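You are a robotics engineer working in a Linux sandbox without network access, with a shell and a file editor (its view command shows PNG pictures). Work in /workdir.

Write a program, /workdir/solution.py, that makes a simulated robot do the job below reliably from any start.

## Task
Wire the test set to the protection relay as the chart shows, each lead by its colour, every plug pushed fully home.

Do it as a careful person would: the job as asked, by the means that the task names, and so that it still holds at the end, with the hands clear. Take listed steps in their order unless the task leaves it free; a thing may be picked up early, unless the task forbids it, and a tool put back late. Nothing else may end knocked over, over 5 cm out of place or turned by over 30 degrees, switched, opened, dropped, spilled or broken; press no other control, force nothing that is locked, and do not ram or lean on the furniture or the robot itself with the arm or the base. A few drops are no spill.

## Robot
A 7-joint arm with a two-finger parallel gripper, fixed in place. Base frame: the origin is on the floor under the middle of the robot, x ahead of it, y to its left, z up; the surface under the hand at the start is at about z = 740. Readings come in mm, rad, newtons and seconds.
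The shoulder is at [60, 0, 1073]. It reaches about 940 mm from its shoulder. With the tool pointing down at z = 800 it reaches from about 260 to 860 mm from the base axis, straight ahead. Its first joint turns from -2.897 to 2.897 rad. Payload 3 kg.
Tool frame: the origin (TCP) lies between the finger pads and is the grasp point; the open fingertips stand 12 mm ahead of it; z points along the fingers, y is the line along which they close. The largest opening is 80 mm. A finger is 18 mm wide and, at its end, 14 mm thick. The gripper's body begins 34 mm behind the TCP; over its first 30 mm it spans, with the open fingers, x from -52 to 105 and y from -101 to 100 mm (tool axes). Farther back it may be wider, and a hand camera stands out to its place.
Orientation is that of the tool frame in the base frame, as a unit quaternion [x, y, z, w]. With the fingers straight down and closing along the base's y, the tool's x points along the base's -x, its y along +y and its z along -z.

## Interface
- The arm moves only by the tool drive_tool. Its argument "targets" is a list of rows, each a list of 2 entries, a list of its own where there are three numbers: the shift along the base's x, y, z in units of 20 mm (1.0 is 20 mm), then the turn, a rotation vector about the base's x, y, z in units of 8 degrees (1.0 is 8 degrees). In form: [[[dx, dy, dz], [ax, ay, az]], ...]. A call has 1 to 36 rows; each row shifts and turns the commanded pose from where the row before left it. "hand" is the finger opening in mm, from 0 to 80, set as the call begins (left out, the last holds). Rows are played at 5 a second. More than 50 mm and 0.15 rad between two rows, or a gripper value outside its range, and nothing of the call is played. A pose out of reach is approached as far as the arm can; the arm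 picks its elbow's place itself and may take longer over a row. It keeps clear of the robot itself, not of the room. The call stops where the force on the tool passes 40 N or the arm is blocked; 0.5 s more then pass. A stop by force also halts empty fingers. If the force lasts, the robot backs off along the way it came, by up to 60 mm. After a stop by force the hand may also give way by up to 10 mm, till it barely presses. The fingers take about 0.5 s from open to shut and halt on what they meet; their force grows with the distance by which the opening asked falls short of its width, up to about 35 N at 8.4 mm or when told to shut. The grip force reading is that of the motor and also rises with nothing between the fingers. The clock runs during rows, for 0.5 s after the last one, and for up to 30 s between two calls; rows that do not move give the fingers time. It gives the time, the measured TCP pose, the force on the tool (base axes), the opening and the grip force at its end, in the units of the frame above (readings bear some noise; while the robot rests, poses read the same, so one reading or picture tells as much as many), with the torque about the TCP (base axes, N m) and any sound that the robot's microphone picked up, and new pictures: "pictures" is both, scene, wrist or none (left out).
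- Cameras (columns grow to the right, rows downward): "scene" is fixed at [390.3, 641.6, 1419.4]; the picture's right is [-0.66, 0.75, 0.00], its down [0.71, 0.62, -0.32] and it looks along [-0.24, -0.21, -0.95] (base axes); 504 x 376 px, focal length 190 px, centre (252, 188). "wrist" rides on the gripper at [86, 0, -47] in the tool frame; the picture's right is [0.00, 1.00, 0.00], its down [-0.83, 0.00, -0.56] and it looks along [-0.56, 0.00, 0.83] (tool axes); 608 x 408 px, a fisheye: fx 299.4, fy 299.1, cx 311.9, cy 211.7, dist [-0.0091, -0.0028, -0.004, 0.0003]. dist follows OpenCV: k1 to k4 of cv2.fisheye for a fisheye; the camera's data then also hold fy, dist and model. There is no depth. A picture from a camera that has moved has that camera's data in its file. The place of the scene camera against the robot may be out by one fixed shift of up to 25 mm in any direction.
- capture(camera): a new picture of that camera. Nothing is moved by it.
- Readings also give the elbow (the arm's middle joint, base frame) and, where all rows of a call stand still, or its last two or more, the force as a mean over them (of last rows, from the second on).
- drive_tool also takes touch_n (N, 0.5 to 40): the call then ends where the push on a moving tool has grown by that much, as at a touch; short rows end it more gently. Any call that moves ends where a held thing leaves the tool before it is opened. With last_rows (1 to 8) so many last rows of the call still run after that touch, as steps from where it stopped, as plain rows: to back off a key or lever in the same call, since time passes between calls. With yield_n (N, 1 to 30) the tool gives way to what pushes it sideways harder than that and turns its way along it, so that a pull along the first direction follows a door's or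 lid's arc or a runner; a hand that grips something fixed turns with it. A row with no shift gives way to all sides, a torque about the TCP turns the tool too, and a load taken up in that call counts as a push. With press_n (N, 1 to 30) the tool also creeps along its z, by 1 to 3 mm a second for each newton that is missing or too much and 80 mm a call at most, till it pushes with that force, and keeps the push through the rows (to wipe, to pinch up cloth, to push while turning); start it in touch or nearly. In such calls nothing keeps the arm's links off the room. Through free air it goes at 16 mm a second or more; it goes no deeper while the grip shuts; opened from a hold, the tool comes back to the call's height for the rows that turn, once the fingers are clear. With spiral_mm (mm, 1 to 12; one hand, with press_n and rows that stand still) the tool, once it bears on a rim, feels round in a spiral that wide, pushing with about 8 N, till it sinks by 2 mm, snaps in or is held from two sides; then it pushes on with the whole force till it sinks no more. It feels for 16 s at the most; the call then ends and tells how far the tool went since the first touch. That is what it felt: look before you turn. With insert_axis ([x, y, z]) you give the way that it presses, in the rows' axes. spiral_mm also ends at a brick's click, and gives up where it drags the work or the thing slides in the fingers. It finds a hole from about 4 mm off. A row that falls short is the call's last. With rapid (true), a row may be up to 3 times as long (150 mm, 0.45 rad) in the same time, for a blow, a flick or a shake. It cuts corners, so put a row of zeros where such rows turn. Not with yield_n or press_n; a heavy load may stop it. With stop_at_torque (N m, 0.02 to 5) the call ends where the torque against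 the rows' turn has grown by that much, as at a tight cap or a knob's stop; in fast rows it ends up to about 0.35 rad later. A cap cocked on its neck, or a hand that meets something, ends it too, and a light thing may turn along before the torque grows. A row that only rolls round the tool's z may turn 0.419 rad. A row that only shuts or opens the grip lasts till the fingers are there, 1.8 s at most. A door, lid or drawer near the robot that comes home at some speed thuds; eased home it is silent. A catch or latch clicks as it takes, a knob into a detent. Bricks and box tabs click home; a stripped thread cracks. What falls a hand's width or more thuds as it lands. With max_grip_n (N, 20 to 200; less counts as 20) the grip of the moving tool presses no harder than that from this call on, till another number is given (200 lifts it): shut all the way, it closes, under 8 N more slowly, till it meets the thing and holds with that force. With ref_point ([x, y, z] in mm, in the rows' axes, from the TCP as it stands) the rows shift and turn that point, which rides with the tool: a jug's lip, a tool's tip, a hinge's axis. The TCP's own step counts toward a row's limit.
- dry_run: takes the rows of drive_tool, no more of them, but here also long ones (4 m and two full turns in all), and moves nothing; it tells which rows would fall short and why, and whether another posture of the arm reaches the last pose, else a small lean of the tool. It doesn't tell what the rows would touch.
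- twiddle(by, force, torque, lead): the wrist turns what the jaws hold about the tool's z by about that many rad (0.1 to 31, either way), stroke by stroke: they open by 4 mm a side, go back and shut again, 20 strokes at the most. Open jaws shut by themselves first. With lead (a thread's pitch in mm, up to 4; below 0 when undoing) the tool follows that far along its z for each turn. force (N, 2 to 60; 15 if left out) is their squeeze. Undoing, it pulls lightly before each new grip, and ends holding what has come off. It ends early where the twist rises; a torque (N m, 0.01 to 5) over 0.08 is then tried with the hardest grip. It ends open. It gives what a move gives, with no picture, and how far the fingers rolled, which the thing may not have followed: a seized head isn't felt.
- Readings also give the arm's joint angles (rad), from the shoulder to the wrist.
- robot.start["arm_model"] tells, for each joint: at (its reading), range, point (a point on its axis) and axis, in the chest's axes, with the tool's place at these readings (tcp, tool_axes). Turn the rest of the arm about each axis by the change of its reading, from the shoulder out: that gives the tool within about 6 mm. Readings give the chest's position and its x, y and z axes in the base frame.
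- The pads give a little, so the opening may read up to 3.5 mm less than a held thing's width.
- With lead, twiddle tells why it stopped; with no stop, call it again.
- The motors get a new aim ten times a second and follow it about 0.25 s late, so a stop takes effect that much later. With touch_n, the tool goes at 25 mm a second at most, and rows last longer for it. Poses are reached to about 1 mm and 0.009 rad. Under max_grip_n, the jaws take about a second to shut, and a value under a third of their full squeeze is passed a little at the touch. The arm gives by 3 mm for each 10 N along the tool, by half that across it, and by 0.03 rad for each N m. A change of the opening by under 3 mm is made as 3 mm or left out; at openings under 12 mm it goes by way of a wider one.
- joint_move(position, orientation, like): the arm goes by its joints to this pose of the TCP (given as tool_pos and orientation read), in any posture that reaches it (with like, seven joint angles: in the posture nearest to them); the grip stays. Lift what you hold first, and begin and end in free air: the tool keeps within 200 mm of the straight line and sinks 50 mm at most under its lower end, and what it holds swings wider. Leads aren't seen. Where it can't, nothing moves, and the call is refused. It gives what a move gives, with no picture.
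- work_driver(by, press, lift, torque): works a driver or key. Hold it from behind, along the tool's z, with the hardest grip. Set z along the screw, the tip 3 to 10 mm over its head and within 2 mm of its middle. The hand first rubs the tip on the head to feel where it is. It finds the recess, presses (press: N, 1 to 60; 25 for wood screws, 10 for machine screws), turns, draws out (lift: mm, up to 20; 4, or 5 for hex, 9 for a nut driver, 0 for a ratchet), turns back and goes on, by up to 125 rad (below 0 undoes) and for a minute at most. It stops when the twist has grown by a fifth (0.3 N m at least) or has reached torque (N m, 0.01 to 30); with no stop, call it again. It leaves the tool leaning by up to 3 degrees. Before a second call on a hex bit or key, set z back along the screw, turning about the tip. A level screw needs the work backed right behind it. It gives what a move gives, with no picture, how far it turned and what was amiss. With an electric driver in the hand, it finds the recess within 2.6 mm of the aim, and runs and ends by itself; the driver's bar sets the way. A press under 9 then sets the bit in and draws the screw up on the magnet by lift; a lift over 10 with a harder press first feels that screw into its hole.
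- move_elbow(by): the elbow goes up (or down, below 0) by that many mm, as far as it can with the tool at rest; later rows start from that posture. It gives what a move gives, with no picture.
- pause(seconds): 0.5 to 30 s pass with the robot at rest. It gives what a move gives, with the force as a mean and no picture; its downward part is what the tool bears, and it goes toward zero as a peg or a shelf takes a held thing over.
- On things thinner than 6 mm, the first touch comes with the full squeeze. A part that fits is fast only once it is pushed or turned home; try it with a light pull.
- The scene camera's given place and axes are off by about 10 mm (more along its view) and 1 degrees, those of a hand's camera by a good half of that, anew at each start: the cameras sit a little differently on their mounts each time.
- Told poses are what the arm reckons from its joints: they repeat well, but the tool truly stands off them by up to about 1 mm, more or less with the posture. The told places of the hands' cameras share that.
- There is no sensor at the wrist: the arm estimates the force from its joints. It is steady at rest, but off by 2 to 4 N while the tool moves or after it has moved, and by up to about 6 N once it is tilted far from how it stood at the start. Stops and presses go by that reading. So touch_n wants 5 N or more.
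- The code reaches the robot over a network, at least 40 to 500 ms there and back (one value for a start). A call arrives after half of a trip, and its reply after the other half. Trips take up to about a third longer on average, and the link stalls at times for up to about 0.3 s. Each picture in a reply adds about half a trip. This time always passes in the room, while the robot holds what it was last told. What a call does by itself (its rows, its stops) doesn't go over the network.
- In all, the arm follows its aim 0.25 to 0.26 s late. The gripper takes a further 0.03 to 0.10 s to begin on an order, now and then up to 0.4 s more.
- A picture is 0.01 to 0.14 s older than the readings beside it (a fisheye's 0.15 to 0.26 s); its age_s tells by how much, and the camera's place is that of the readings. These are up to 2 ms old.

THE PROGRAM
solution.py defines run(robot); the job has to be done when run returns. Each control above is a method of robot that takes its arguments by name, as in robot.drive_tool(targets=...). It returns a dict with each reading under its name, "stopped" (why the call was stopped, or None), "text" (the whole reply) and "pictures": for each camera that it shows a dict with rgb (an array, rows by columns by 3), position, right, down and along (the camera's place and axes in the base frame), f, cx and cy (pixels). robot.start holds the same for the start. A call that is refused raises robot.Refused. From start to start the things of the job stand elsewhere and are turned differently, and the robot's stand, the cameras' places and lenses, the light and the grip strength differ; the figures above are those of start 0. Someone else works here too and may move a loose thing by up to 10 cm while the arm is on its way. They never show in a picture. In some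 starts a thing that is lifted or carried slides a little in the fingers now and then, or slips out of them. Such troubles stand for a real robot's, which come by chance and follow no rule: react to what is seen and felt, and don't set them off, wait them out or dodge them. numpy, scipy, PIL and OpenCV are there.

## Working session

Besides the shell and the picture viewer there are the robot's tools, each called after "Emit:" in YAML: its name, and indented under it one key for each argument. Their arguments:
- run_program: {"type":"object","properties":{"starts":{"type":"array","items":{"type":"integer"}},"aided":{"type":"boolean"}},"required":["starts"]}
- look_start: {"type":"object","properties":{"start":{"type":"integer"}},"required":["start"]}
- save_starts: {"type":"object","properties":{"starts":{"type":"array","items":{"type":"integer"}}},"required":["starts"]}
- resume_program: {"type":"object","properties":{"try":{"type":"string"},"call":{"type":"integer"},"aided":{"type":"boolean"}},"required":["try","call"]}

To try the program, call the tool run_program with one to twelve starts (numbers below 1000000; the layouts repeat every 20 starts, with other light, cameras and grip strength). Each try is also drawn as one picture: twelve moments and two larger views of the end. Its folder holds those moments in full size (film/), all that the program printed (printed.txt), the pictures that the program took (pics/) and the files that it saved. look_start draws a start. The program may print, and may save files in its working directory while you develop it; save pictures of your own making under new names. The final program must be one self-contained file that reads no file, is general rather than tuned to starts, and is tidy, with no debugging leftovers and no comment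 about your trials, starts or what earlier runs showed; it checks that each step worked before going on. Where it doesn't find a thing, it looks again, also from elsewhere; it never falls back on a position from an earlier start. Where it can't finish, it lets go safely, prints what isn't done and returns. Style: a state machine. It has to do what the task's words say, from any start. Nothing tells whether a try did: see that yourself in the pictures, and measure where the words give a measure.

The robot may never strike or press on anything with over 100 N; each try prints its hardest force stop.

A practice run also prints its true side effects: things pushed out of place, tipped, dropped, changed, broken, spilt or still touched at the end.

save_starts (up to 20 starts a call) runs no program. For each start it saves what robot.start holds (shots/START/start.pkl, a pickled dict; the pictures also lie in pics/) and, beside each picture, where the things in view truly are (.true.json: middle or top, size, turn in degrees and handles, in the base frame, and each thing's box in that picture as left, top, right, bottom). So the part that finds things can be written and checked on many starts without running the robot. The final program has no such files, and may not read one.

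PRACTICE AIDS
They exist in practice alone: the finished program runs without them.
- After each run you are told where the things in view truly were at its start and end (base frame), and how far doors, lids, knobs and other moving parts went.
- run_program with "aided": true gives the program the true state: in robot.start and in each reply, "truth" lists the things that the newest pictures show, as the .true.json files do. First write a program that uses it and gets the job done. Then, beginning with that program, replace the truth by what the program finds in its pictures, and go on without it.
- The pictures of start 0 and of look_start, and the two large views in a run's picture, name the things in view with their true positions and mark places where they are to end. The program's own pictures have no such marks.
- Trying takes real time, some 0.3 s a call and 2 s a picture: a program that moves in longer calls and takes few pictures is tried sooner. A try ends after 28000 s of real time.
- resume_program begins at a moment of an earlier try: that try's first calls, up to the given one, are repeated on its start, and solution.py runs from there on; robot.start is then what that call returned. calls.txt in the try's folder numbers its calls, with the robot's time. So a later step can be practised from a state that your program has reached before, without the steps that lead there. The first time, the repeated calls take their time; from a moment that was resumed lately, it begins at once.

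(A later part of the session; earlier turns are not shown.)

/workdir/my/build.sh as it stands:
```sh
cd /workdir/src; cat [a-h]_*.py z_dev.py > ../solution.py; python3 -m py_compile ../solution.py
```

```bash
cd /workdir && cat runs/018_start47/notes.txt | cut -c1-260; ls runs/018_start47 runs/018_start47/rec | head -80
```

```text
[0 453s] search
[2 459s] survey
[5 466s] choose
[5 466s] yellow(-83,314,-6,0.86) yellow(-88,270,-6,0.84) blue(-109,-127,-4,0.94) blue(-112,-172,-4,0.94) black(-50,126,77,0.71) green(-147,-275,16,0.95) green(-159,-232,16,0.94)
[5 466s] unplug
[5 466s] !! black lead: it is taken up and laid out anew
[9 475s] TXT heard: pop
[9 479s] pulled True 11.5 5]
finger_gap: 11.5
grasp_force: 32.5
joint angles: [0.201, 0.4, -0.063, 2.499, -0.218, 0.042, 0.358]
elbow: [256.1, 35.1, 1332.0]
joints allow a turn about the tool's z of: [2.793, -4.712]
chest position: [-0.0, 0.1, 1073.0]
chest axes: [[1.0, 0.0, 0.0], [0.0, 1.0, 0.0], [0.0, 0.0, 1.0]]
heard: pop
[9 479s] lay_out
[10 501s] hang True [-170.  121.  495.] [-0.3  0.4 -0.6]
[11 528s] carry
[13 536s] gap 11.5 [0.2, -0.2, 0.1]
[13 536s] insert
[15 542s] force 17.0
[15 542s] touch [-5.  -0.9 -0.1] end [ 0.5 -0.6  0.3] snap True gap 11.5 [-16.6, -0.1, 5.9]
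[15 542s] let_go
[19 552s] survey
[22 559s] choose
[22 559s] yellow(-82,315,-6,0.85) yellow(-87,270,-6,0.85) blue(-110,-128,-4,0.95) blue(-113,-173,-4,0.93) black(-219,-73,-55,0.82) green(-160,-232,16,0.94) green(-148,-275,16,0.94)
[22 559s] look_closely
[23 564s] black (3, 1) [-218.7  -72.9  -39.5] yaw -55 pitch 1 match 0.86 along -10.0 skew 0 tilt 12.0 gap 20 cost 0.7 pull 0
[23 564s] grasp
[25 572s] short 1.1 gap 19.6 [-0.5, 0.2, -0.3]
[26 574s] shut 11.7
[26 574s] carry
[27 574s] TXT out of reach, approached as far as the arm can: row 5 (row 5: the arm would meet the robot's body; short by 15.0 mm and 0.0 rad)
[27 577s] high False [-225.  -63.   36.] [-0.5, 0.2, 0.0]
[29 588s] gap 11.7 [-0.9, 0.6, 0.8]
[29 588s] insert
[32 596s] force 23.0
[32 596s] touch [-10.2  -0.3  -0.1] end [ 0.7 -0.4  0. ] snap True gap 11.7 [-22.8, -0.4, 2.4]
[32 596s] let_go
[36 607s] survey
[36 607s] swing [-1.62  0.4   1.36  2.35 -0.63  0.58  0.19] [ 585. -123.  950.]
[40 617s] choose
[40 617s] yellow(-82,315,-6,0.86) yellow(-87,270,-6,0.85) blue(-110,-128,-4,0.94) blue(-113,-173,-4,0.93) green(-148,-275,16,0.94) green(-160,-232,16,0.93)
[40 617s] ['yellow', 'blue', 'green'] [0. 2. 0.] []
[40 617s] look_closely
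[41 621s] yellow (1, 0) [-86.4 269.9 -39.8] yaw -6 pitch 0 match 0.86 along -10.0 skew 0 tilt 12.0 gap 20 cost 0.2 pull 0
[41 621s] grasp
[43 629s] short 0.6 gap 19.6 [-0.1, -0.1, 0.4]
[44 630s] shut 11.5
[44 630s] carry
[46 640s] gap 11.5 [-0.5, 0.8, 0.2]
[46 640s] insert
[48 646s] spiral [-1.6 -0.3  0.2] [ 0.5 -0.   0.4] stopped in row 9: it sank and bears again, or is held from two sides; the commanded pose is now the measured one
[49 649s] force 17.0
[49 649s] touch [-15.5  -0.1  -0.1] end [ 1.2 -0.4  0.4] snap True gap 11.5 [-17.2, -1.6, 4.4]
[49 649s] let_go
[53 659s] survey
[56 666s] choose
[56 666s] yellow(-78,318,18,0.83) blue(-110,-127,-4,0.94) blue(-113,-172,-4,0.94) green(-147,-276,16,0.94) green(-160,-232,16,0.93)
[56 666s] look_closely
[57 672s] yellow (1, 1) [-76.5 318.6 -36.8] yaw 18 pitch -1 match 0.86 along -10.0 skew 0 tilt 12.0 gap 20 cost 0.3 pull 0
[57 672s] grasp
[59 680s] short 0.5 gap 19.9 [-0.3, 0.2, 1.7]
[60 681s] shut 11.5
[60 681s] carry
[62 718s] high True [ -70. -120.   48.] [-0.5, 0.9, 1.0]
[63 720s] gap 11.5 [0.1, 0.8, 0.2]
[63 720s] insert
[65 727s] spiral [ 0.  -0.6  1.1] [-1.2  0.8  2.6] stopped in row 9: it sank and bears again, or is held from two sides; the commanded pose is now the measured one
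[65 727s] touch [-19.1   0.3  -0.9] end [ 0.  -0.6  1.1] snap True gap 11.5 [-1.2, 0.8, 2.6]
[65 727s] let_go
[69 738s] survey
[72 745s] choose
[72 745s] blue(-110,-128,-4,0.94) blue(-113,-173,-4,0.93) green(-148,-275,16,0.93) green(-160,-232,16,0.93)
[72 745s] ['blue', 'green'] [2. 0.] []
[72 745s] look_closely
[73 750s] blue (2, 1) [-112.7 -172.5  -38.5] yaw -4 pitch -0 match 0.93 along -10.0 skew 0 tilt 12.0 gap 20 cost 0.2 pull 0
[73 750s] grasp
[75 758s] short 0.5 gap 20.5 [-0.4, -0.2, 1.5]
[76 759s] shut 11.5
[76 759s] carry
[78 768s] gap 11.5 [-0.2, 0.6, 0.2]
[78 768s] insert
[80 773s] force 17.0
[80 773s] touch [-9.6 -0.5 -0.1] end [ 0.6 -0.6  0.1] snap True gap 11.5 [-14.6, 0.5, 3.5]
[80 773s] let_go
[84 784s] survey
[87 791s] choose
[87 791s] blue(-91,-109,16,0.90) green(-148,-275,16,0.94) green(-160,-232,16,0.83)
[87 791s] look_closely
[88 796s] blue (2, 0) [ -90.4 -108.6  -37.6] yaw 16 pitch 1 match 0.86 along -46.5 skew 2 tilt 16.0 gap 13 cost 9.2 pull 0
[88 796s] grasp
runs/018_start47:
calls.txt
film
film.png
notes.txt
pics
printed.txt
rec
solution.py

runs/018_start47/rec:
0001.pkl
0002.pkl
0003.pkl
0004.pkl
0005.pkl
0006.pkl
0007.pkl
0008.pkl
0009.pkl
0010.pkl
0011.pkl
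0012.pkl
0013.pkl
0014.pkl
0015.pkl
0020.pkl
0021.pkl
0022.pkl
0023.pkl
0027.pkl
0028.pkl
0029.pkl
0030.pkl
0031.pkl
0032.pkl
0038.pkl
0039.pkl
0040.pkl
0041.pkl
0045.pkl
0046.pkl
0047.pkl
0048.pkl
0049.pkl
0054.pkl
0055.pkl
0056.pkl
0057.pkl
0061.pkl
0062.pkl
0063.pkl
0064.pkl
0065.pkl
0070.pkl
0071.pkl
0072.pkl
0073.pkl
0077.pkl
0078.pkl
0079.pkl
0080.pkl
0085.pkl
0086.pkl
0087.pkl
0088.pkl
```

View /workdir/runs/018_start47/film.png

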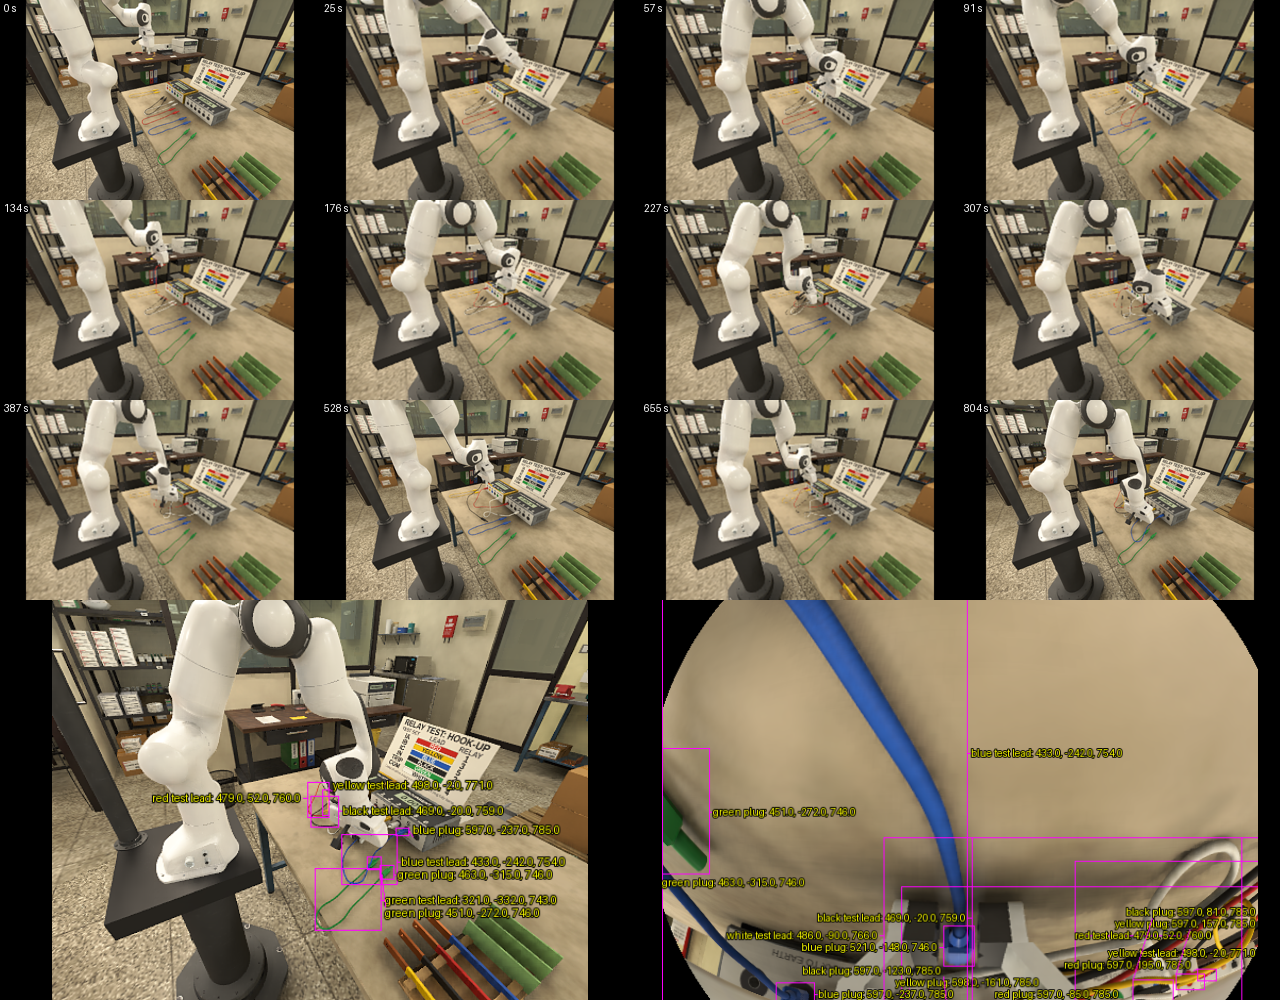

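```bash
cd /workdir && sh my/build.sh && tail -8 solution.py
```

```text
    if len(w)==1 and hasattr(Wiring,str(w[0])): _J[1]=w[0]
    _n0(*w)
def run(robot):
    j=Wiring(_Rob(robot)); _J[:]=[j,'']
    if robot.start['t']>1: _resume(j)
    try: j.run()
    except SystemExit as e: _bi.print(e)
    _bi.print('wall',round(_tm.time()-_T0))
```

Emit:
run_program:
  starts: [63,65,66,67,68,69,70,71,72,74,75,79]

```text
start 63: the program ran to its end; ended at 1088 s after 307 calls; force stops 0; side effects: none; picture: runs/019_start63/film.png
truly, at the start (base frame, mm): red test lead middle [323.0, -89.0, 743.0]; red plug middle [467.0, -86.0, 746.0], turned -98.0 degrees; red plug middle [461.0, -130.0, 746.0], turned -98.0 degrees; yellow test lead middle [450.0, 236.0, 743.0]; yellow plug middle [590.0, 269.0, 746.0], turned -86.0 degrees; yellow plug middle [593.0, 224.0, 746.0], turned -86.0 degrees; blue test lead middle [387.0, -237.0, 743.0]; blue plug middle [529.0, -230.0, 746.0], turned -95.0 degrees; blue plug middle [526.0, -274.0, 746.0], turned -95.0 degrees; black test lead middle [414.0, 111.0, 743.0]; black plug middle [556.0, 125.0, 746.0], turned -93.0 degrees; black plug middle [554.0, 80.0, 746.0], turned -93.0 degrees; green test lead middle [358.0, -309.0, 743.0]; green plug middle [501.0, -323.0, 746.0], turned -106.0 degrees; green plug middle [488.0, -366.0, 746.0], turned -106.0 degrees; white test lead middle [374.0, -14.0, 743.0]
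truly, at the end (base frame, mm): red test lead middle [484.0, -5.0, 760.0]; red plug middle [597.0, 145.0, 785.0], turned -90.0 degrees; red plug middle [595.0, -137.0, 785.0], turned -93.0 degrees; yellow test lead middle [505.0, -52.0, 769.0]; yellow plug middle [597.0, 107.0, 785.0], turned -90.0 degrees; yellow plug middle [591.0, -213.0, 785.0], turned -93.0 degrees; blue test lead middle [493.0, -108.0, 774.0]; blue plug middle [598.0, 69.0, 785.0], turned -90.0 degrees; blue plug middle [587.0, -289.0, 785.0], turned -93.0 degrees; black test lead middle [474.0, -48.0, 766.0]; black plug middle [593.0, -175.0, 785.0], turned -93.0 degrees; black plug middle [597.0, 31.0, 785.0], turned -90.0 degrees; green test lead middle [494.0, -164.0, 770.0]; green plug middle [585.0, -327.0, 785.0], turned -93.0 degrees; green plug middle [597.0, -7.0, 785.0], turned -90.0 degrees; white test lead middle [480.0, -143.0, 760.0]
chart: red to 1, yellow to 3, blue to 5, black to 2, green to 6, white to 4
All six leads are wired as the chart shows, every plug home.
wall 2757

start 65: the program ran to its end; ended at 1326 s after 337 calls; force stops 0; side effects: none; picture: runs/019_start65/film.png
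truly, at the start (base frame, mm): red test lead middle [442.0, 225.0, 743.0]; red plug middle [523.0, 344.0, 746.0], turned -43.0 degrees; red plug middle [556.0, 313.0, 746.0], turned -43.0 degrees; yellow test lead middle [220.0, 480.0, 743.0]; yellow plug middle [319.0, 584.0, 746.0], turned -52.0 degrees; yellow plug middle [346.0, 549.0, 746.0], turned -52.0 degrees; blue test lead middle [496.0, 123.0, 744.0]; blue plug middle [555.0, 232.0, 746.0], turned -54.0 degrees; blue plug middle [612.0, 229.0, 746.0], turned -39.0 degrees; black test lead middle [305.0, 354.0, 743.0]; black plug middle [373.0, 481.0, 746.0], turned -36.0 degrees; black plug middle [409.0, 453.0, 746.0], turned -45.0 degrees; green test lead middle [514.0, 89.0, 743.0]; green plug middle [621.0, 186.0, 746.0], turned -55.0 degrees; green plug middle [647.0, 144.0, 746.0], turned -58.0 degrees; white test lead middle [346.0, 312.0, 744.0]
truly, at the end (base frame, mm): red test lead middle [427.0, 430.0, 767.0]; red plug middle [589.0, 397.0, 785.0], turned -45.0 degrees; red plug middle [391.0, 596.0, 785.0], turned -45.0 degrees; yellow test lead middle [454.0, 377.0, 766.0]; yellow plug middle [418.0, 569.0, 785.0], turned -45.0 degrees; yellow plug middle [644.0, 344.0, 785.0], turned -45.0 degrees; blue test lead middle [504.0, 345.0, 781.0]; blue plug middle [698.0, 291.0, 785.0], turned 135.0 degrees; blue plug middle [444.0, 542.0, 785.0], turned 135.0 degrees; black test lead middle [457.0, 366.0, 761.0]; black plug middle [617.0, 370.0, 785.0], turned -45.0 degrees; black plug middle [471.0, 515.0, 785.0], turned -45.0 degrees; green test lead middle [543.0, 308.0, 772.0]; green plug middle [725.0, 264.0, 785.0], turned -45.0 degrees; green plug middle [498.0, 488.0, 785.0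], turned -45.0 degrees; white test lead middle [506.0, 298.0, 758.0]
chart: red to 1, yellow to 3, blue to 5, black to 2, green to 6, white to 4
blue lead: the plug did not go home
All six leads are wired as the chart shows, every plug home.
wall 3550

start 66: the program ran to its end; ended at 1222 s after 302 calls; force stops 0; side effects: none; picture: runs/019_start66/film.png
truly, at the start (base frame, mm): red test lead middle [358.0, 177.0, 743.0]; red plug middle [450.0, 279.0, 746.0], turned -51.0 degrees; red plug middle [482.0, 256.0, 746.0], turned -54.0 degrees; yellow test lead middle [195.0, 458.0, 743.0]; yellow plug middle [293.0, 564.0, 746.0], turned -52.0 degrees; yellow plug middle [321.0, 528.0, 746.0], turned -52.0 degrees; blue test lead middle [458.0, 90.0, 745.0]; blue plug middle [496.0, 218.0, 746.0], turned -33.0 degrees; blue plug middle [553.0, 209.0, 747.0], turned -41.0 degrees; black test lead middle [266.0, 315.0, 743.0]; black plug middle [349.0, 432.0, 746.0], turned -44.0 degrees; black plug middle [381.0, 400.0, 746.0], turned -44.0 degrees; green test lead middle [481.0, 104.0, 743.0]; green plug middle [606.0, 173.0, 746.0], turned -71.0 degrees; green plug middle [622.0, 131.0, 746.0], turned -71.0 degrees; white test lead middle [370.0, 268.0, 744.0]
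truly, at the end (base frame, mm): red test lead middle [370.0, 386.0, 764.0]; red plug middle [355.0, 560.0, 785.0], turned 135.0 degrees; red plug middle [553.0, 370.0, 785.0], turned -45.0 degrees; yellow test lead middle [431.0, 362.0, 768.0]; yellow plug middle [607.0, 316.0, 785.0], turned -45.0 degrees; yellow plug middle [382.0, 533.0, 785.0], turned -45.0 degrees; blue test lead middle [470.0, 322.0, 772.0]; blue plug middle [409.0, 507.0, 785.0], turned -45.0 degrees; blue plug middle [661.0, 262.0, 785.0], turned -45.0 degrees; black test lead middle [427.0, 335.0, 763.0]; black plug middle [580.0, 343.0, 785.0], turned -45.0 degrees; black plug middle [436.0, 480.0, 785.0], turned -45.0 degrees; green test lead middle [511.0, 291.0, 777.0]; green plug middle [688.0, 235.0, 785.0], turned -45.0 degrees; green plug middle [463.0, 453.0, 785.0], turned -45.0 degrees; white test lead middle [472.0, 296.0, 767.0]
chart: red to 1, yellow to 3, blue to 5, black to 2, green to 6, white to 4
All six leads are wired as the chart shows, every plug home.
wall 3678

start 67: the program ran to its end; ended at 1901 s after 502 calls; force stops 0; side effects: rt black b is still touched; picture: runs/019_start67/film.png
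truly, at the start (base frame, mm): red test lead middle [357.0, -74.0, 743.0]; red plug middle [498.0, -48.0, 746.0], turned -89.0 degrees; red plug middle [499.0, -93.0, 746.0], turned -89.0 degrees; yellow test lead middle [385.0, 268.0, 743.0]; yellow plug middle [528.0, 275.0, 746.0], turned -96.0 degrees; yellow plug middle [523.0, 230.0, 746.0], turned -96.0 degrees; blue test lead middle [358.0, -180.0, 743.0]; blue plug middle [501.0, -168.0, 746.0], turned -94.0 degrees; blue plug middle [498.0, -212.0, 746.0], turned -94.0 degrees; black test lead middle [399.0, 35.0, 744.0]; black plug middle [515.0, 123.0, 746.0], turned -61.0 degrees; black plug middle [526.0, 92.0, 746.0], turned -51.0 degrees; green test lead middle [321.0, -332.0, 743.0]; green plug middle [451.0, -272.0, 746.0], turned -74.0 degrees; green plug middle [463.0, -315.0, 746.0], turned -74.0 degrees; white test lead middle [407.0, 5.0, 743.0]
truly, at the end (base frame, mm): red test lead middle [480.0, 53.0, 760.0]; red plug middle [598.0, -85.0, 785.0], turned -90.0 degrees; yellow test lead middle [385.0, 268.0, 743.0]; yellow plug middle [528.0, 275.0, 746.0], turned -96.0 degrees; yellow plug middle [523.0, 230.0, 746.0], turned -96.0 degrees; blue test lead middle [358.0, -179.0, 743.0]; blue plug middle [504.0, -175.0, 746.0], turned -94.0 degrees; blue plug middle [495.0, -206.0, 746.0], turned -95.0 degrees; black test lead middle [419.0, -180.0, 753.0]; black plug middle [396.0, -103.0, 749.0], turned -83.0 degrees; black plug middle [598.0, -122.0, 785.0], turned -91.0 degrees; green test lead middle [321.0, -332.0, 743.0]; green plug middle [451.0, -272.0, 746.0], turned -74.0 degrees; green plug middle [463.0, -315.0, 746.0], turned -74.0 degrees; white test lead middle [479.0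, -90.0, 760.0]; white plug middle [597.0, -199.0, 785.0], turned -90.0 degrees
chart: red to 1, yellow to 3, blue to 5, black to 2, green to 6, white to 4
red lead: the plug did not go home
black lead: the plug did not go home
black lead: the fingers shut to 16 mm, not on the lead alone
black lead: the fingers shut to 16 mm, not on the lead alone
black lead: the fingers shut to 16 mm, not on the lead alone
black lead: the fingers shut to 16 mm, not on the lead alone
black lead: it is taken up and laid out anew
black lead: the plug did not go home
black lead: the fingers shut to 16 mm, not on the lead alone
black lead: the fingers shut to 16 mm, not on the lead alone
black lead: the fingers shut to 15 mm, not on the lead alone
black lead: the fingers shut to 16 mm, not on the lead alone
black lead: the fingers shut to 16 mm, not on the lead alone
black lead: the fingers shut to 16 mm, not on the lead alone
black lead: the fingers shut to 16 mm, not on the lead alone
black lead: the fingers shut to 16 mm, not on the lead alone
black lead: the fingers shut to 16 mm, not on the lead alone
black lead: it is taken up and laid out anew
black lead: the fingers shut to 16 mm, not on the lead alone
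black lead: the fingers shut to 16 mm, not on the lead alone
black lead: the fingers shut to 16 mm, not on the lead alone
black lead: the fingers shut to 16 mm, not on the lead alone
black lead: the fingers shut to 16 mm, not on the lead alone
black lead: it is taken up and laid out anew
dev abort
wall 4559

start 68: the program ran to its end; ended at 1138 s after 317 calls; force stops 0; side effects: none; picture: runs/019_start68/film.png
truly, at the start (base frame, mm): red test lead middle [335.0, 227.0, 743.0]; red plug middle [380.0, 364.0, 746.0], turned -27.0 degrees; red plug middle [420.0, 343.0, 746.0], turned -27.0 degrees; yellow test lead middle [100.0, 539.0, 743.0]; yellow plug middle [173.0, 663.0, 746.0], turned -39.0 degrees; yellow plug middle [208.0, 634.0, 746.0], turned -39.0 degrees; blue test lead middle [443.0, 186.0, 743.0]; blue plug middle [510.0, 318.0, 746.0], turned -34.0 degrees; blue plug middle [538.0, 288.0, 746.0], turned -36.0 degrees; black test lead middle [166.0, 448.0, 743.0]; black plug middle [256.0, 560.0, 746.0], turned -48.0 degrees; black plug middle [286.0, 526.0, 746.0], turned -48.0 degrees; green test lead middle [450.0, 116.0, 743.0]; green plug middle [549.0, 219.0, 746.0], turned -49.0 degrees; green plug middle [576.0, 185.0, 746.0], turned -53.0 degrees; white test lead middle [242.0, 383.0, 743.0]
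truly, at the end (base frame, mm): red test lead middle [323.0, 459.0, 769.0]; red plug middle [485.0, 435.0, 785.0], turned -47.0 degrees; red plug middle [278.0, 619.0, 785.0], turned -44.0 degrees; yellow test lead middle [351.0, 414.0, 771.0]; yellow plug middle [537.0, 379.0, 785.0], turned -47.0 degrees; yellow plug middle [305.0, 593.0, 785.0], turned -44.0 degrees; blue test lead middle [396.0, 366.0, 776.0]; blue plug middle [332.0, 566.0, 785.0], turned -44.0 degrees; blue plug middle [589.0, 324.0, 785.0], turned -47.0 degrees; black test lead middle [354.0, 390.0, 762.0]; black plug middle [511.0, 407.0, 785.0], turned -47.0 degrees; black plug middle [359.0, 540.0, 785.0], turned -44.0 degrees; green test lead middle [437.0, 342.0, 772.0]; green plug middle [386.0, 513.0, 785.0], turned 135.0 degrees; green plug middle [615.0, 296.0, 785.0], turned 133.0 degrees; white test lead middle [386.0, 346.0, 758.0]
chart: red to 1, yellow to 3, blue to 5, black to 2, green to 6, white to 4
All six leads are wired as the chart shows, every plug home.
wall 2994

start 69: the program ran to its end; ended at 1608 s after 405 calls; force stops 0; side effects: none; picture: runs/019_start69/film.png
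truly, at the start (base frame, mm): red test lead middle [446.0, 302.0, 743.0]; red plug middle [549.0, 393.0, 746.0], turned -60.0 degrees; red plug middle [581.0, 364.0, 746.0], turned -57.0 degrees; yellow test lead middle [340.0, 573.0, 744.0]; yellow plug middle [354.0, 714.0, 746.0], turned -17.0 degrees; yellow plug middle [399.0, 705.0, 746.0], turned -15.0 degrees; blue test lead middle [582.0, 132.0, 744.0]; blue plug middle [602.0, 274.0, 746.0], turned -16.0 degrees; blue plug middle [643.0, 261.0, 746.0], turned -22.0 degrees; black test lead middle [305.0, 491.0, 743.0]; black plug middle [440.0, 532.0, 747.0], turned -84.0 degrees; black plug middle [450.0, 490.0, 746.0], turned -80.0 degrees; green test lead middle [601.0, 104.0, 744.0]; green plug middle [696.0, 207.0, 746.0], turned -49.0 degrees; green plug middle [726.0, 179.0, 746.0], turned -51.0 degrees; white test lead middle [416.0, 357.0, 743.0]
truly, at the end (base frame, mm): red test lead middle [463.0, 501.0, 771.0]; red plug middle [627.0, 443.0, 785.0], turned -49.0 degrees; red plug middle [426.0, 631.0, 785.0], turned -45.0 degrees; yellow test lead middle [511.0, 439.0, 770.0]; yellow plug middle [453.0, 604.0, 785.0], turned 135.0 degrees; yellow plug middle [677.0, 387.0, 785.0], turned 131.0 degrees; blue test lead middle [554.0, 394.0, 777.0]; blue plug middle [728.0, 330.0, 785.0], turned -48.0 degrees; blue plug middle [480.0, 577.0, 785.0], turned -45.0 degrees; black test lead middle [503.0, 406.0, 767.0]; black plug middle [652.0, 415.0, 785.0], turned -49.0 degrees; black plug middle [507.0, 550.0, 785.0], turned -45.0 degrees; green test lead middle [589.0, 375.0, 778.0]; green plug middle [533.0, 523.0, 785.0], turned 148.0 degrees; green plug middle [752.0, 301.0, 785.0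], turned -49.0 degrees; white test lead middle [551.0, 329.0, 766.0]
chart: red to 1, yellow to 3, blue to 5, black to 2, green to 6, white to 4
black lead: the plug did not go home
yellow lead: its cord could not be drawn away
yellow lead: its cord could not be drawn away
green lead: the plug could not be brought to its socket
All six leads are wired as the chart shows, every plug home.
wall 4909

start 70: the program ran to its end; ended at 914 s after 254 calls; force stops 0; side effects: none; picture: runs/019_start70/film.png
truly, at the start (base frame, mm): red test lead middle [396.0, -142.0, 744.0]; red plug middle [501.0, -55.0, 746.0], turned -68.0 degrees; red plug middle [541.0, -99.0, 746.0], turned -67.0 degrees; yellow test lead middle [375.0, 178.0, 743.0]; yellow plug middle [514.0, 214.0, 746.0], turned -84.0 degrees; yellow plug middle [519.0, 169.0, 746.0], turned -84.0 degrees; blue test lead middle [394.0, -180.0, 744.0]; blue plug middle [534.0, -191.0, 746.0], turned -99.0 degrees; blue plug middle [532.0, -214.0, 746.0], turned -95.0 degrees; black test lead middle [404.0, 110.0, 743.0]; black plug middle [545.0, 133.0, 746.0], turned -90.0 degrees; black plug middle [545.0, 87.0, 746.0], turned -90.0 degrees; green test lead middle [336.0, -352.0, 743.0]; green plug middle [453.0, -269.0, 746.0], turned -64.0 degrees; green plug middle [473.0, -309.0, 746.0], turned -64.0 degrees; white test lead middle [349.0, 49.0, 743.0]
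truly, at the end (base frame, mm): red test lead middle [470.0, 47.0, 759.0]; red plug middle [588.0, 193.0, 785.0], turned -88.0 degrees; red plug middle [583.0, -96.0, 785.0], turned -89.0 degrees; yellow test lead middle [500.0, -9.0, 771.0]; yellow plug middle [585.0, -172.0, 785.0], turned -89.0 degrees; yellow plug middle [590.0, 155.0, 785.0], turned -87.0 degrees; blue test lead middle [492.0, -66.0, 780.0]; blue plug middle [591.0, 117.0, 785.0], turned -88.0 degrees; blue plug middle [587.0, -248.0, 785.0], turned -89.0 degrees; black test lead middle [477.0, -24.0, 766.0]; black plug middle [584.0, -134.0, 785.0], turned -89.0 degrees; black plug middle [593.0, 79.0, 785.0], turned -88.0 degrees; green test lead middle [497.0, -123.0, 789.0]; green plug middle [588.0, -286.0, 785.0], turned -89.0 degrees; green plug middle [594.0, 41.0, 785.0], turned -88.0 degrees; white test lead middle [479.0, -122.0, 776.0]
chart: red to 1, yellow to 3, blue to 5, black to 2, green to 6, white to 4
All six leads are wired as the chart shows, every plug home.
wall 2530

start 71: the program ran to its end; ended at 1183 s after 325 calls; force stops 1, the hardest at 40 N; side effects: none; picture: runs/019_start71/film.png
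truly, at the start (base frame, mm): red test lead middle [343.0, -152.0, 743.0]; red plug middle [462.0, -67.0, 746.0], turned -61.0 degrees; red plug middle [474.0, -103.0, 746.0], turned -65.0 degrees; yellow test lead middle [392.0, 207.0, 743.0]; yellow plug middle [528.0, 254.0, 746.0], turned -80.0 degrees; yellow plug middle [536.0, 210.0, 746.0], turned -80.0 degrees; blue test lead middle [346.0, -212.0, 744.0]; blue plug middle [493.0, -188.0, 746.0], turned -87.0 degrees; blue plug middle [483.0, -227.0, 746.0], turned -88.0 degrees; black test lead middle [365.0, 125.0, 743.0]; black plug middle [503.0, 162.0, 746.0], turned -84.0 degrees; black plug middle [508.0, 117.0, 746.0], turned -84.0 degrees; green test lead middle [399.0, -275.0, 744.0]; green plug middle [535.0, -285.0, 746.0], turned -105.0 degrees; green plug middle [538.0, -331.0, 746.0], turned -105.0 degrees; white test lead middle [398.0, -16.0, 743.0]
truly, at the end (base frame, mm): red test lead middle [495.0, 51.0, 764.0]; red plug middle [604.0, -79.0, 785.0], turned -91.0 degrees; red plug middle [603.0, 205.0, 785.0], turned -93.0 degrees; yellow test lead middle [494.0, 3.0, 763.0]; yellow plug middle [600.0, 167.0, 785.0], turned -93.0 degrees; yellow plug middle [603.0, -155.0, 785.0], turned -91.0 degrees; blue test lead middle [507.0, -49.0, 762.0]; blue plug middle [598.0, 129.0, 785.0], turned -93.0 degrees; blue plug middle [602.0, -231.0, 785.0], turned -91.0 degrees; black test lead middle [486.0, -13.0, 763.0]; black plug middle [603.0, -117.0, 785.0], turned -91.0 degrees; black plug middle [596.0, 91.0, 785.0], turned -93.0 degrees; green test lead middle [491.0, -106.0, 761.0]; green plug middle [593.0, 53.0, 785.0], turned -93.0 degrees; green plug middle [601.0, -269.0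, 785.0], turned -91.0 degrees; white test lead middle [487.0, -90.0, 764.0]
chart: red to 1, yellow to 3, blue to 5, black to 2, green to 6, white to 4
blue lead: the fingers shut to 13 mm, not on the lead alone
blue lead: there is no room for the hand at its plug
All six leads are wired as the chart shows, every plug home.
wall 3199

start 72: the program ran to its end; ended at 1242 s after 336 calls; force stops 0; side effects: none; picture: runs/019_start72/film.png
truly, at the start (base frame, mm): red test lead middle [108.0, -388.0, 743.0]; red plug middle [222.0, -471.0, 746.0], turned -136.0 degrees; red plug middle [196.0, -505.0, 746.0], turned -135.0 degrees; yellow test lead middle [300.0, -229.0, 745.0]; yellow plug middle [442.0, -235.0, 746.0], turned -104.0 degrees; yellow plug middle [436.0, -280.0, 747.0], turned -102.0 degrees; blue test lead middle [32.0, -505.0, 743.0]; blue plug middle [164.0, -560.0, 746.0], turned -122.0 degrees; blue plug middle [141.0, -598.0, 746.0], turned -122.0 degrees; black test lead middle [315.0, -222.0, 743.0]; black plug middle [405.0, -333.0, 746.0], turned -149.0 degrees; black plug middle [366.0, -356.0, 746.0], turned -146.0 degrees; green test lead middle [-70.0, -632.0, 743.0]; green plug middle [73.0, -648.0, 746.0], turned -105.0 degrees; green plug middle [61.0, -691.0, 746.0], turned -105.0 degrees; white test lead middle [189.0, -382.0, 743.0]
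truly, at the end (base frame, mm): red test lead middle [302.0, -382.0, 763.0]; red plug middle [491.0, -356.0, 785.0], turned -136.0 degrees; red plug middle [292.0, -553.0, 785.0], turned -135.0 degrees; yellow test lead middle [283.0, -427.0, 774.0]; yellow plug middle [238.0, -607.0, 785.0], turned -135.0 degrees; yellow plug middle [464.0, -381.0, 785.0], turned -137.0 degrees; blue test lead middle [241.0, -464.0, 781.0]; blue plug middle [436.0, -407.0, 785.0], turned -137.0 degrees; blue plug middle [184.0, -661.0, 785.0], turned -135.0 degrees; black test lead middle [288.0, -422.0, 763.0]; black plug middle [265.0, -580.0, 785.0], turned -136.0 degrees; black plug middle [408.0, -433.0, 785.0], turned -137.0 degrees; green test lead middle [201.0, -505.0, 772.0]; green plug middle [157.0, -687.0, 785.0], turned -135.0 degrees; green plug middle [381.0, -459.0, 785.0], turned -137.0 degrees; white test lead middle [259.0, -449.0, 762.0]
chart: red to 1, yellow to 3, blue to 5, black to 2, green to 6, white to 4
red lead: its cord could not be drawn away
red lead: its cord could not be drawn away
red lead: its cord could not be drawn away
red lead: the plug could not be brought to its socket
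red lead: the plug could not be brought to its socket
All six leads are wired as the chart shows, every plug home.
wall 3359

start 74: the program ran to its end; ended at 833 s after 231 calls; force stops 0; side effects: none; picture: runs/019_start74/film.png
truly, at the start (base frame, mm): red test lead middle [363.0, 167.0, 743.0]; red plug middle [475.0, 256.0, 746.0], turned -61.0 degrees; red plug middle [497.0, 217.0, 746.0], turned -61.0 degrees; yellow test lead middle [229.0, 351.0, 743.0]; yellow plug middle [314.0, 467.0, 746.0], turned -45.0 degrees; yellow plug middle [346.0, 435.0, 746.0], turned -45.0 degrees; blue test lead middle [468.0, 117.0, 743.0]; blue plug middle [582.0, 203.0, 746.0], turned -62.0 degrees; blue plug middle [604.0, 163.0, 746.0], turned -62.0 degrees; black test lead middle [283.0, 295.0, 743.0]; black plug middle [370.0, 409.0, 746.0], turned -46.0 degrees; black plug middle [401.0, 376.0, 746.0], turned -46.0 degrees; green test lead middle [565.0, 43.0, 743.0]; green plug middle [676.0, 133.0, 746.0], turned -60.0 degrees; green plug middle [699.0, 95.0, 746.0], turned -60.0 degrees; white test lead middle [424.0, 228.0, 747.0]
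truly, at the end (base frame, mm): red test lead middle [410.0, 339.0, 760.0]; red plug middle [391.0, 525.0, 785.0], turned -45.0 degrees; red plug middle [589.0, 327.0, 785.0], turned -45.0 degrees; yellow test lead middle [462.0, 318.0, 769.0]; yellow plug middle [642.0, 273.0, 785.0], turned -45.0 degrees; yellow plug middle [418.0, 498.0, 785.0], turned -45.0 degrees; blue test lead middle [500.0, 275.0, 777.0]; blue plug middle [445.0, 471.0, 785.0], turned -45.0 degrees; blue plug middle [696.0, 220.0, 785.0], turned -45.0 degrees; black test lead middle [448.0, 286.0, 759.0]; black plug middle [471.0, 444.0, 785.0], turned -45.0 degrees; black plug middle [615.0, 300.0, 785.0], turned -45.0 degrees; green test lead middle [542.0, 236.0, 772.0]; green plug middle [723.0, 193.0, 785.0], turned -45.0 degrees; green plug middle [498.0, 417.0, 785.0], turned -45.0 degrees; white test lead middle [513.0, 222.0, 758.0]
chart: red to 1, yellow to 3, blue to 5, black to 2, green to 6, white to 4
All six leads are wired as the chart shows, every plug home.
wall 2363

start 75: the program ran to its end; ended at 1236 s after 345 calls; force stops 0; side effects: none; picture: runs/019_start75/film.png
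truly, at the start (base frame, mm): red test lead middle [372.0, -176.0, 743.0]; red plug middle [512.0, -135.0, 746.0], turned -78.0 degrees; red plug middle [512.0, -180.0, 746.0], turned -85.0 degrees; yellow test lead middle [410.0, 130.0, 743.0]; yellow plug middle [545.0, 176.0, 746.0], turned -82.0 degrees; yellow plug middle [554.0, 132.0, 746.0], turned -85.0 degrees; blue test lead middle [417.0, -234.0, 743.0]; blue plug middle [558.0, -229.0, 746.0], turned -93.0 degrees; blue plug middle [557.0, -274.0, 746.0], turned -94.0 degrees; black test lead middle [394.0, 90.0, 743.0]; black plug middle [536.0, 81.0, 746.0], turned -95.0 degrees; black plug middle [529.0, 42.0, 746.0], turned -99.0 degrees; green test lead middle [406.0, -324.0, 743.0]; green plug middle [546.0, -354.0, 746.0], turned -111.0 degrees; green plug middle [530.0, -396.0, 746.0], turned -111.0 degrees; white test lead middle [347.0, -28.0, 743.0]
truly, at the end (base frame, mm): red test lead middle [506.0, 6.0, 771.0]; red plug middle [597.0, -135.0, 785.0], turned -90.0 degrees; red plug middle [597.0, 145.0, 785.0], turned -89.0 degrees; yellow test lead middle [511.0, -41.0, 780.0]; yellow plug middle [598.0, -211.0, 785.0], turned 89.0 degrees; yellow plug middle [597.0, 107.0, 785.0], turned 91.0 degrees; blue test lead middle [528.0, -108.0, 772.0]; blue plug middle [598.0, -287.0, 785.0], turned -90.0 degrees; blue plug middle [597.0, 69.0, 785.0], turned -89.0 degrees; black test lead middle [485.0, -55.0, 767.0]; black plug middle [598.0, -173.0, 785.0], turned -90.0 degrees; black plug middle [597.0, 31.0, 785.0], turned -90.0 degrees; green test lead middle [500.0, -166.0, 773.0]; green plug middle [598.0, -325.0, 785.0], turned -90.0 degrees; green plug middle [597.0, -7.0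, 785.0], turned -90.0 degrees; white test lead middle [485.0, -141.0, 756.0]
chart: red to 1, yellow to 3, blue to 5, black to 2, green to 6, white to 4
blue lead: the fingers shut to 0 mm, not on the lead alone
blue lead: its cord could not be drawn away
green lead: the plug did not go home
All six leads are wired as the chart shows, every plug home.
wall 3547

start 79: the program ran to its end; ended at 1904 s after 517 calls; force stops 1, the hardest at 40 N; side effects: none; picture: runs/019_start79/film.png
truly, at the start (base frame, mm): red test lead middle [361.0, -135.0, 743.0]; red plug middle [504.0, -126.0, 746.0], turned -96.0 degrees; red plug middle [500.0, -171.0, 746.0], turned -96.0 degrees; yellow test lead middle [407.0, 227.0, 743.0]; yellow plug middle [550.0, 211.0, 746.0], turned -105.0 degrees; yellow plug middle [538.0, 168.0, 746.0], turned -105.0 degrees; blue test lead middle [338.0, -238.0, 743.0]; blue plug middle [480.0, -218.0, 746.0], turned -91.0 degrees; blue plug middle [479.0, -263.0, 746.0], turned -91.0 degrees; black test lead middle [360.0, 55.0, 743.0]; black plug middle [494.0, 105.0, 746.0], turned -79.0 degrees; black plug middle [503.0, 61.0, 746.0], turned -79.0 degrees; green test lead middle [454.0, -310.0, 743.0]; green plug middle [559.0, -218.0, 746.0], turned -85.0 degrees; green plug middle [563.0, -263.0, 746.0], turned -85.0 degrees; white test lead middle [410.0, -70.0, 743.0]
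truly, at the end (base frame, mm): red test lead middle [515.0, 4.0, 769.0]; red plug middle [598.0, -135.0, 785.0], turned -90.0 degrees; red plug middle [606.0, 145.0, 785.0], turned -91.0 degrees; yellow test lead middle [509.0, -50.0, 772.0]; yellow plug middle [598.0, -211.0, 785.0], turned -90.0 degrees; yellow plug middle [605.0, 107.0, 785.0], turned -91.0 degrees; blue test lead middle [503.0, -108.0, 779.0]; blue plug middle [605.0, 69.0, 785.0], turned -91.0 degrees; blue plug middle [598.0, -287.0, 785.0], turned -90.0 degrees; black test lead middle [483.0, -63.0, 765.0]; black plug middle [598.0, -173.0, 785.0], turned -90.0 degrees; black plug middle [604.0, 31.0, 785.0], turned -91.0 degrees; green test lead middle [432.0, -312.0, 751.0]; green plug middle [388.0, -144.0, 749.0], turned -34.0 degrees; green plug middle [598.0, -325.0, 785.0], turned -90.0 degrees; white test lead middle [471.0, -152.0, 766.0]
chart: red to 1, yellow to 3, blue to 5, black to 2, green to 6, white to 4
blue lead: the plug did not go home
blue lead: the plug did not go home
green lead: the fingers shut to 16 mm, not on the lead alone
green lead: the fingers shut to 16 mm, not on the lead alone
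green lead: the fingers shut to 16 mm, not on the lead alone
green lead: the fingers shut to 16 mm, not on the lead alone
green lead: the fingers shut to 16 mm, not on the lead alone
green lead: it is taken up and laid out anew
green lead: the fingers shut to 16 mm, not on the lead alone
green lead: the fingers shut to 16 mm, not on the lead alone
green lead: the fingers shut to 15 mm, not on the lead alone
green lead: the fingers shut to 16 mm, not on the lead alone
green lead: the fingers shut to 16 mm, not on the lead alone
green lead: it is taken up and laid out anew
green lead: the fingers shut to 16 mm, not on the lead alone
green lead: the fingers shut to 16 mm, not on the lead alone
green lead: the fingers shut to 15 mm, not on the lead alone
dev abort
wall 4390
```

```bash
cd /workdir; grep -n "shut to 1[56]" -B9 runs/019_start79/notes.txt | cut -c1-220 | head -120
```

```text
279-[307 1130s] let_go
280-[311 1141s] survey
281-[314 1148s] choose
282-[314 1148s] green(-156,-164,33,0.87)
283-[314 1148s] look_closely
284-[315 1152s] green (4, 0) [-155.4 -163.6  -37.1] yaw 33 pitch -1 match 0.84 along -10.0 skew 0 tilt 12.0 gap 20 cost 0.5 pull 0
285-[315 1152s] grasp
286-[317 1160s] short 1.6 gap 20.0 [-0.1, -1.7, 0.6]
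287-[318 1162s] shut 15.9
288:[318 1162s] !! green lead: the fingers shut to 16 mm, not on the lead alone
289-[318 1162s] let_go
290-[322 1176s] survey
291-[325 1183s] choose
292-[325 1183s] green(-154,-162,38,0.85)
293-[325 1183s] look_closely
294-[326 1187s] green (4, 0) [-154.  -161.9  -38. ] yaw 39 pitch -1 match 0.83 along -1.0 skew 0 tilt 12.0 gap 26 cost 1.3 pull 0
295-[326 1187s] grasp
296-[328 1196s] short 1.1 gap 26.0 [-0.2, -1.4, 1.0]
297-[329 1197s] shut 16.3
298:[329 1197s] !! green lead: the fingers shut to 16 mm, not on the lead alone
299-[329 1197s] let_go
300-[333 1211s] survey
301-[336 1219s] choose
302-[336 1219s] green(-155,-163,39,0.85)
303-[336 1219s] look_closely
304-[337 1222s] green (4, 0) [-154.2 -162.3  -37.3] yaw 38 pitch -1 match 0.83 along -10.0 skew 0 tilt 12.0 gap 26 cost 5.5 pull 0
305-[337 1222s] grasp
306-[339 1231s] short 0.1 gap 26.2 [-0.9, -1.7, 0.9]
307-[340 1232s] shut 16.3
308:[340 1232s] !! green lead: the fingers shut to 16 mm, not on the lead alone
309-[340 1232s] let_go
310-[344 1246s] survey
311-[347 1254s] choose
312-[347 1254s] green(-155,-163,39,0.86)
313-[347 1254s] look_closely
314-[348 1258s] green (4, 0) [-154.  -162.3  -37.2] yaw 39 pitch -0 match 0.83 along -1.0 skew 0 tilt 12.0 gap 26 cost 6.3 pull 0
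315-[348 1258s] grasp
316-[350 1267s] short 0.6 gap 25.7 [-1.4, -1.0, 0.2]
317-[351 1268s] shut 16.2
318:[351 1268s] !! green lead: the fingers shut to 16 mm, not on the lead alone
--
332-[365 1312s] let_go
333-[369 1325s] survey
334-[372 1332s] choose
335-[372 1332s] green(-161,-147,36,0.87)
336-[372 1332s] look_closely
337-[373 1336s] green (4, 0) [-160.9 -146.3  -36.7] yaw 36 pitch 0 match 0.83 along -10.0 skew 0 tilt 12.0 gap 26 cost 0.5 pull 0
338-[373 1336s] grasp
339-[375 1344s] short 0.3 gap 25.7 [0.0, -0.1, 0.6]
340-[376 1345s] shut 16.2
341:[376 1345s] !! green lead: the fingers shut to 16 mm, not on the lead alone
--
364-[395 1449s] let_go
365-[399 1460s] survey
366-[402 1467s] choose
367-[402 1467s] green(-224,-53,45,0.85)
368-[402 1467s] look_closely
369-[403 1470s] green (4, 0) [-223.9  -53.2  -36.3] yaw 45 pitch -1 match 0.83 along -7.0 skew 0 tilt 12.0 gap 18 cost 5.2 pull 26
370-[403 1470s] grasp
371-[405 1478s] short 1.8 gap 17.9 [-1.0, -0.3, 5.8]
372-[406 1480s] shut 15.9
373:[406 1480s] !! green lead: the fingers shut to 16 mm, not on the lead alone
374-[406 1480s] let_go
375-[410 1496s] survey
376-[413 1504s] choose
377-[413 1504s] green(-223,-55,46,0.85)
378-[413 1504s] look_closely
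379-[414 1507s] green (4, 0) [-222.8  -55.1  -36.8] yaw 45 pitch 0 match 0.83 along -1.0 skew 8 tilt 12.0 gap 29 cost 9.6 pull 25
380-[414 1507s] grasp
381-[416 1516s] short 0.6 gap 28.7 [0.2, -1.0, 1.0]
382-[417 1517s] shut 15.7
383:[417 1517s] !! green lead: the fingers shut to 16 mm, not on the lead alone
384-[417 1517s] let_go
385-[421 1534s] survey
386-[424 1542s] choose
387-[424 1542s] green(-223,-55,55,0.83)
388-[424 1542s] look_closely
389-[425 1546s] green (4, 0) [-223.   -55.3  -36.7] yaw 54 pitch -0 match 0.87 along -10.0 skew 8 tilt 12.0 gap 29 cost 8.4 pull 25
390-[425 1546s] grasp
391-[427 1554s] short 0.8 gap 29.0 [0.5, -1.2, -0.2]
392-[428 1556s] shut 15.2
393:[428 1556s] !! green lead: the fingers shut to 15 mm, not on the lead alone
--
406-[441 1602s] let_go
407-[445 1618s] survey
408-[448 1627s] choose
409-[448 1627s] green(-223,-146,45,0.89)
410-[448 1627s] look_closely
411-[449 1630s] green (4, 0) [-222.4 -145.8  -37. ] yaw 45 pitch 1 match 0.84 along -10.0 skew 0 tilt 12.0 gap 20 cost 0.6 pull 0
412-[449 1630s] grasp
413-[451 1638s] short 1.4 gap 19.6 [0.1, -0.3, -0.8]
414-[452 1640s] shut 15.9
415:[452 1640s] !! green lead: the fingers shut to 16 mm, not on the lead alone
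416-[452 1640s] let_go
417-[456 1656s] survey
418-[459 1664s] choose
419-[459 1664s] green(-223,-146,46,0.89)
420-[459 1664s] look_closely
421-[460 1668s] green (4, 0) [-221.9 -145.5  -36.6] yaw 46 pitch 1 match 0.84 along -1.0 skew 0 tilt 12.0 gap 26 cost 1.4 pull 0
422-[460 1668s] grasp
423-[462 1676s] short 1.1 gap 25.9 [-0.6, -0.7, 0.4]
424-[463 1678s] shut 15.9
425:[463 1678s] !! green lead: the fingers shut to 16 mm, not on the lead alone
--
447-[480 1778s] let_go
448-[484 1790s] survey
449-[487 1797s] choose
450-[487 1797s] green(-223,-52,46,0.85)
451-[487 1797s] look_closely
452-[488 1800s] green (4, 0) [-223.   -52.2  -37.3] yaw 46 pitch 1 match 0.83 along -10.0 skew 0 tilt 12.0 gap 18 cost 6.5 pull 22
453-[488 1800s] grasp
454-[490 1809s] short 1.7 gap 17.4 [-0.3, -1.3, 3.6]
455-[491 1811s] shut 15.9
456:[491 1811s] !! green lead: the fingers shut to 16 mm, not on the lead alone
457-[491 1811s] let_go
458-[495 1827s] survey
459-[498 1835s] choose
460-[498 1835s] green(-223,-55,46,0.84)
461-[498 1835s] look_closely
462-[499 1839s] green (4, 0) [-222.8  -54.3  -36.5] yaw 46 pitch 0 match 0.82 along -1.0 skew 8 tilt 12.0 gap 29 cost 9.6 pull 25
```

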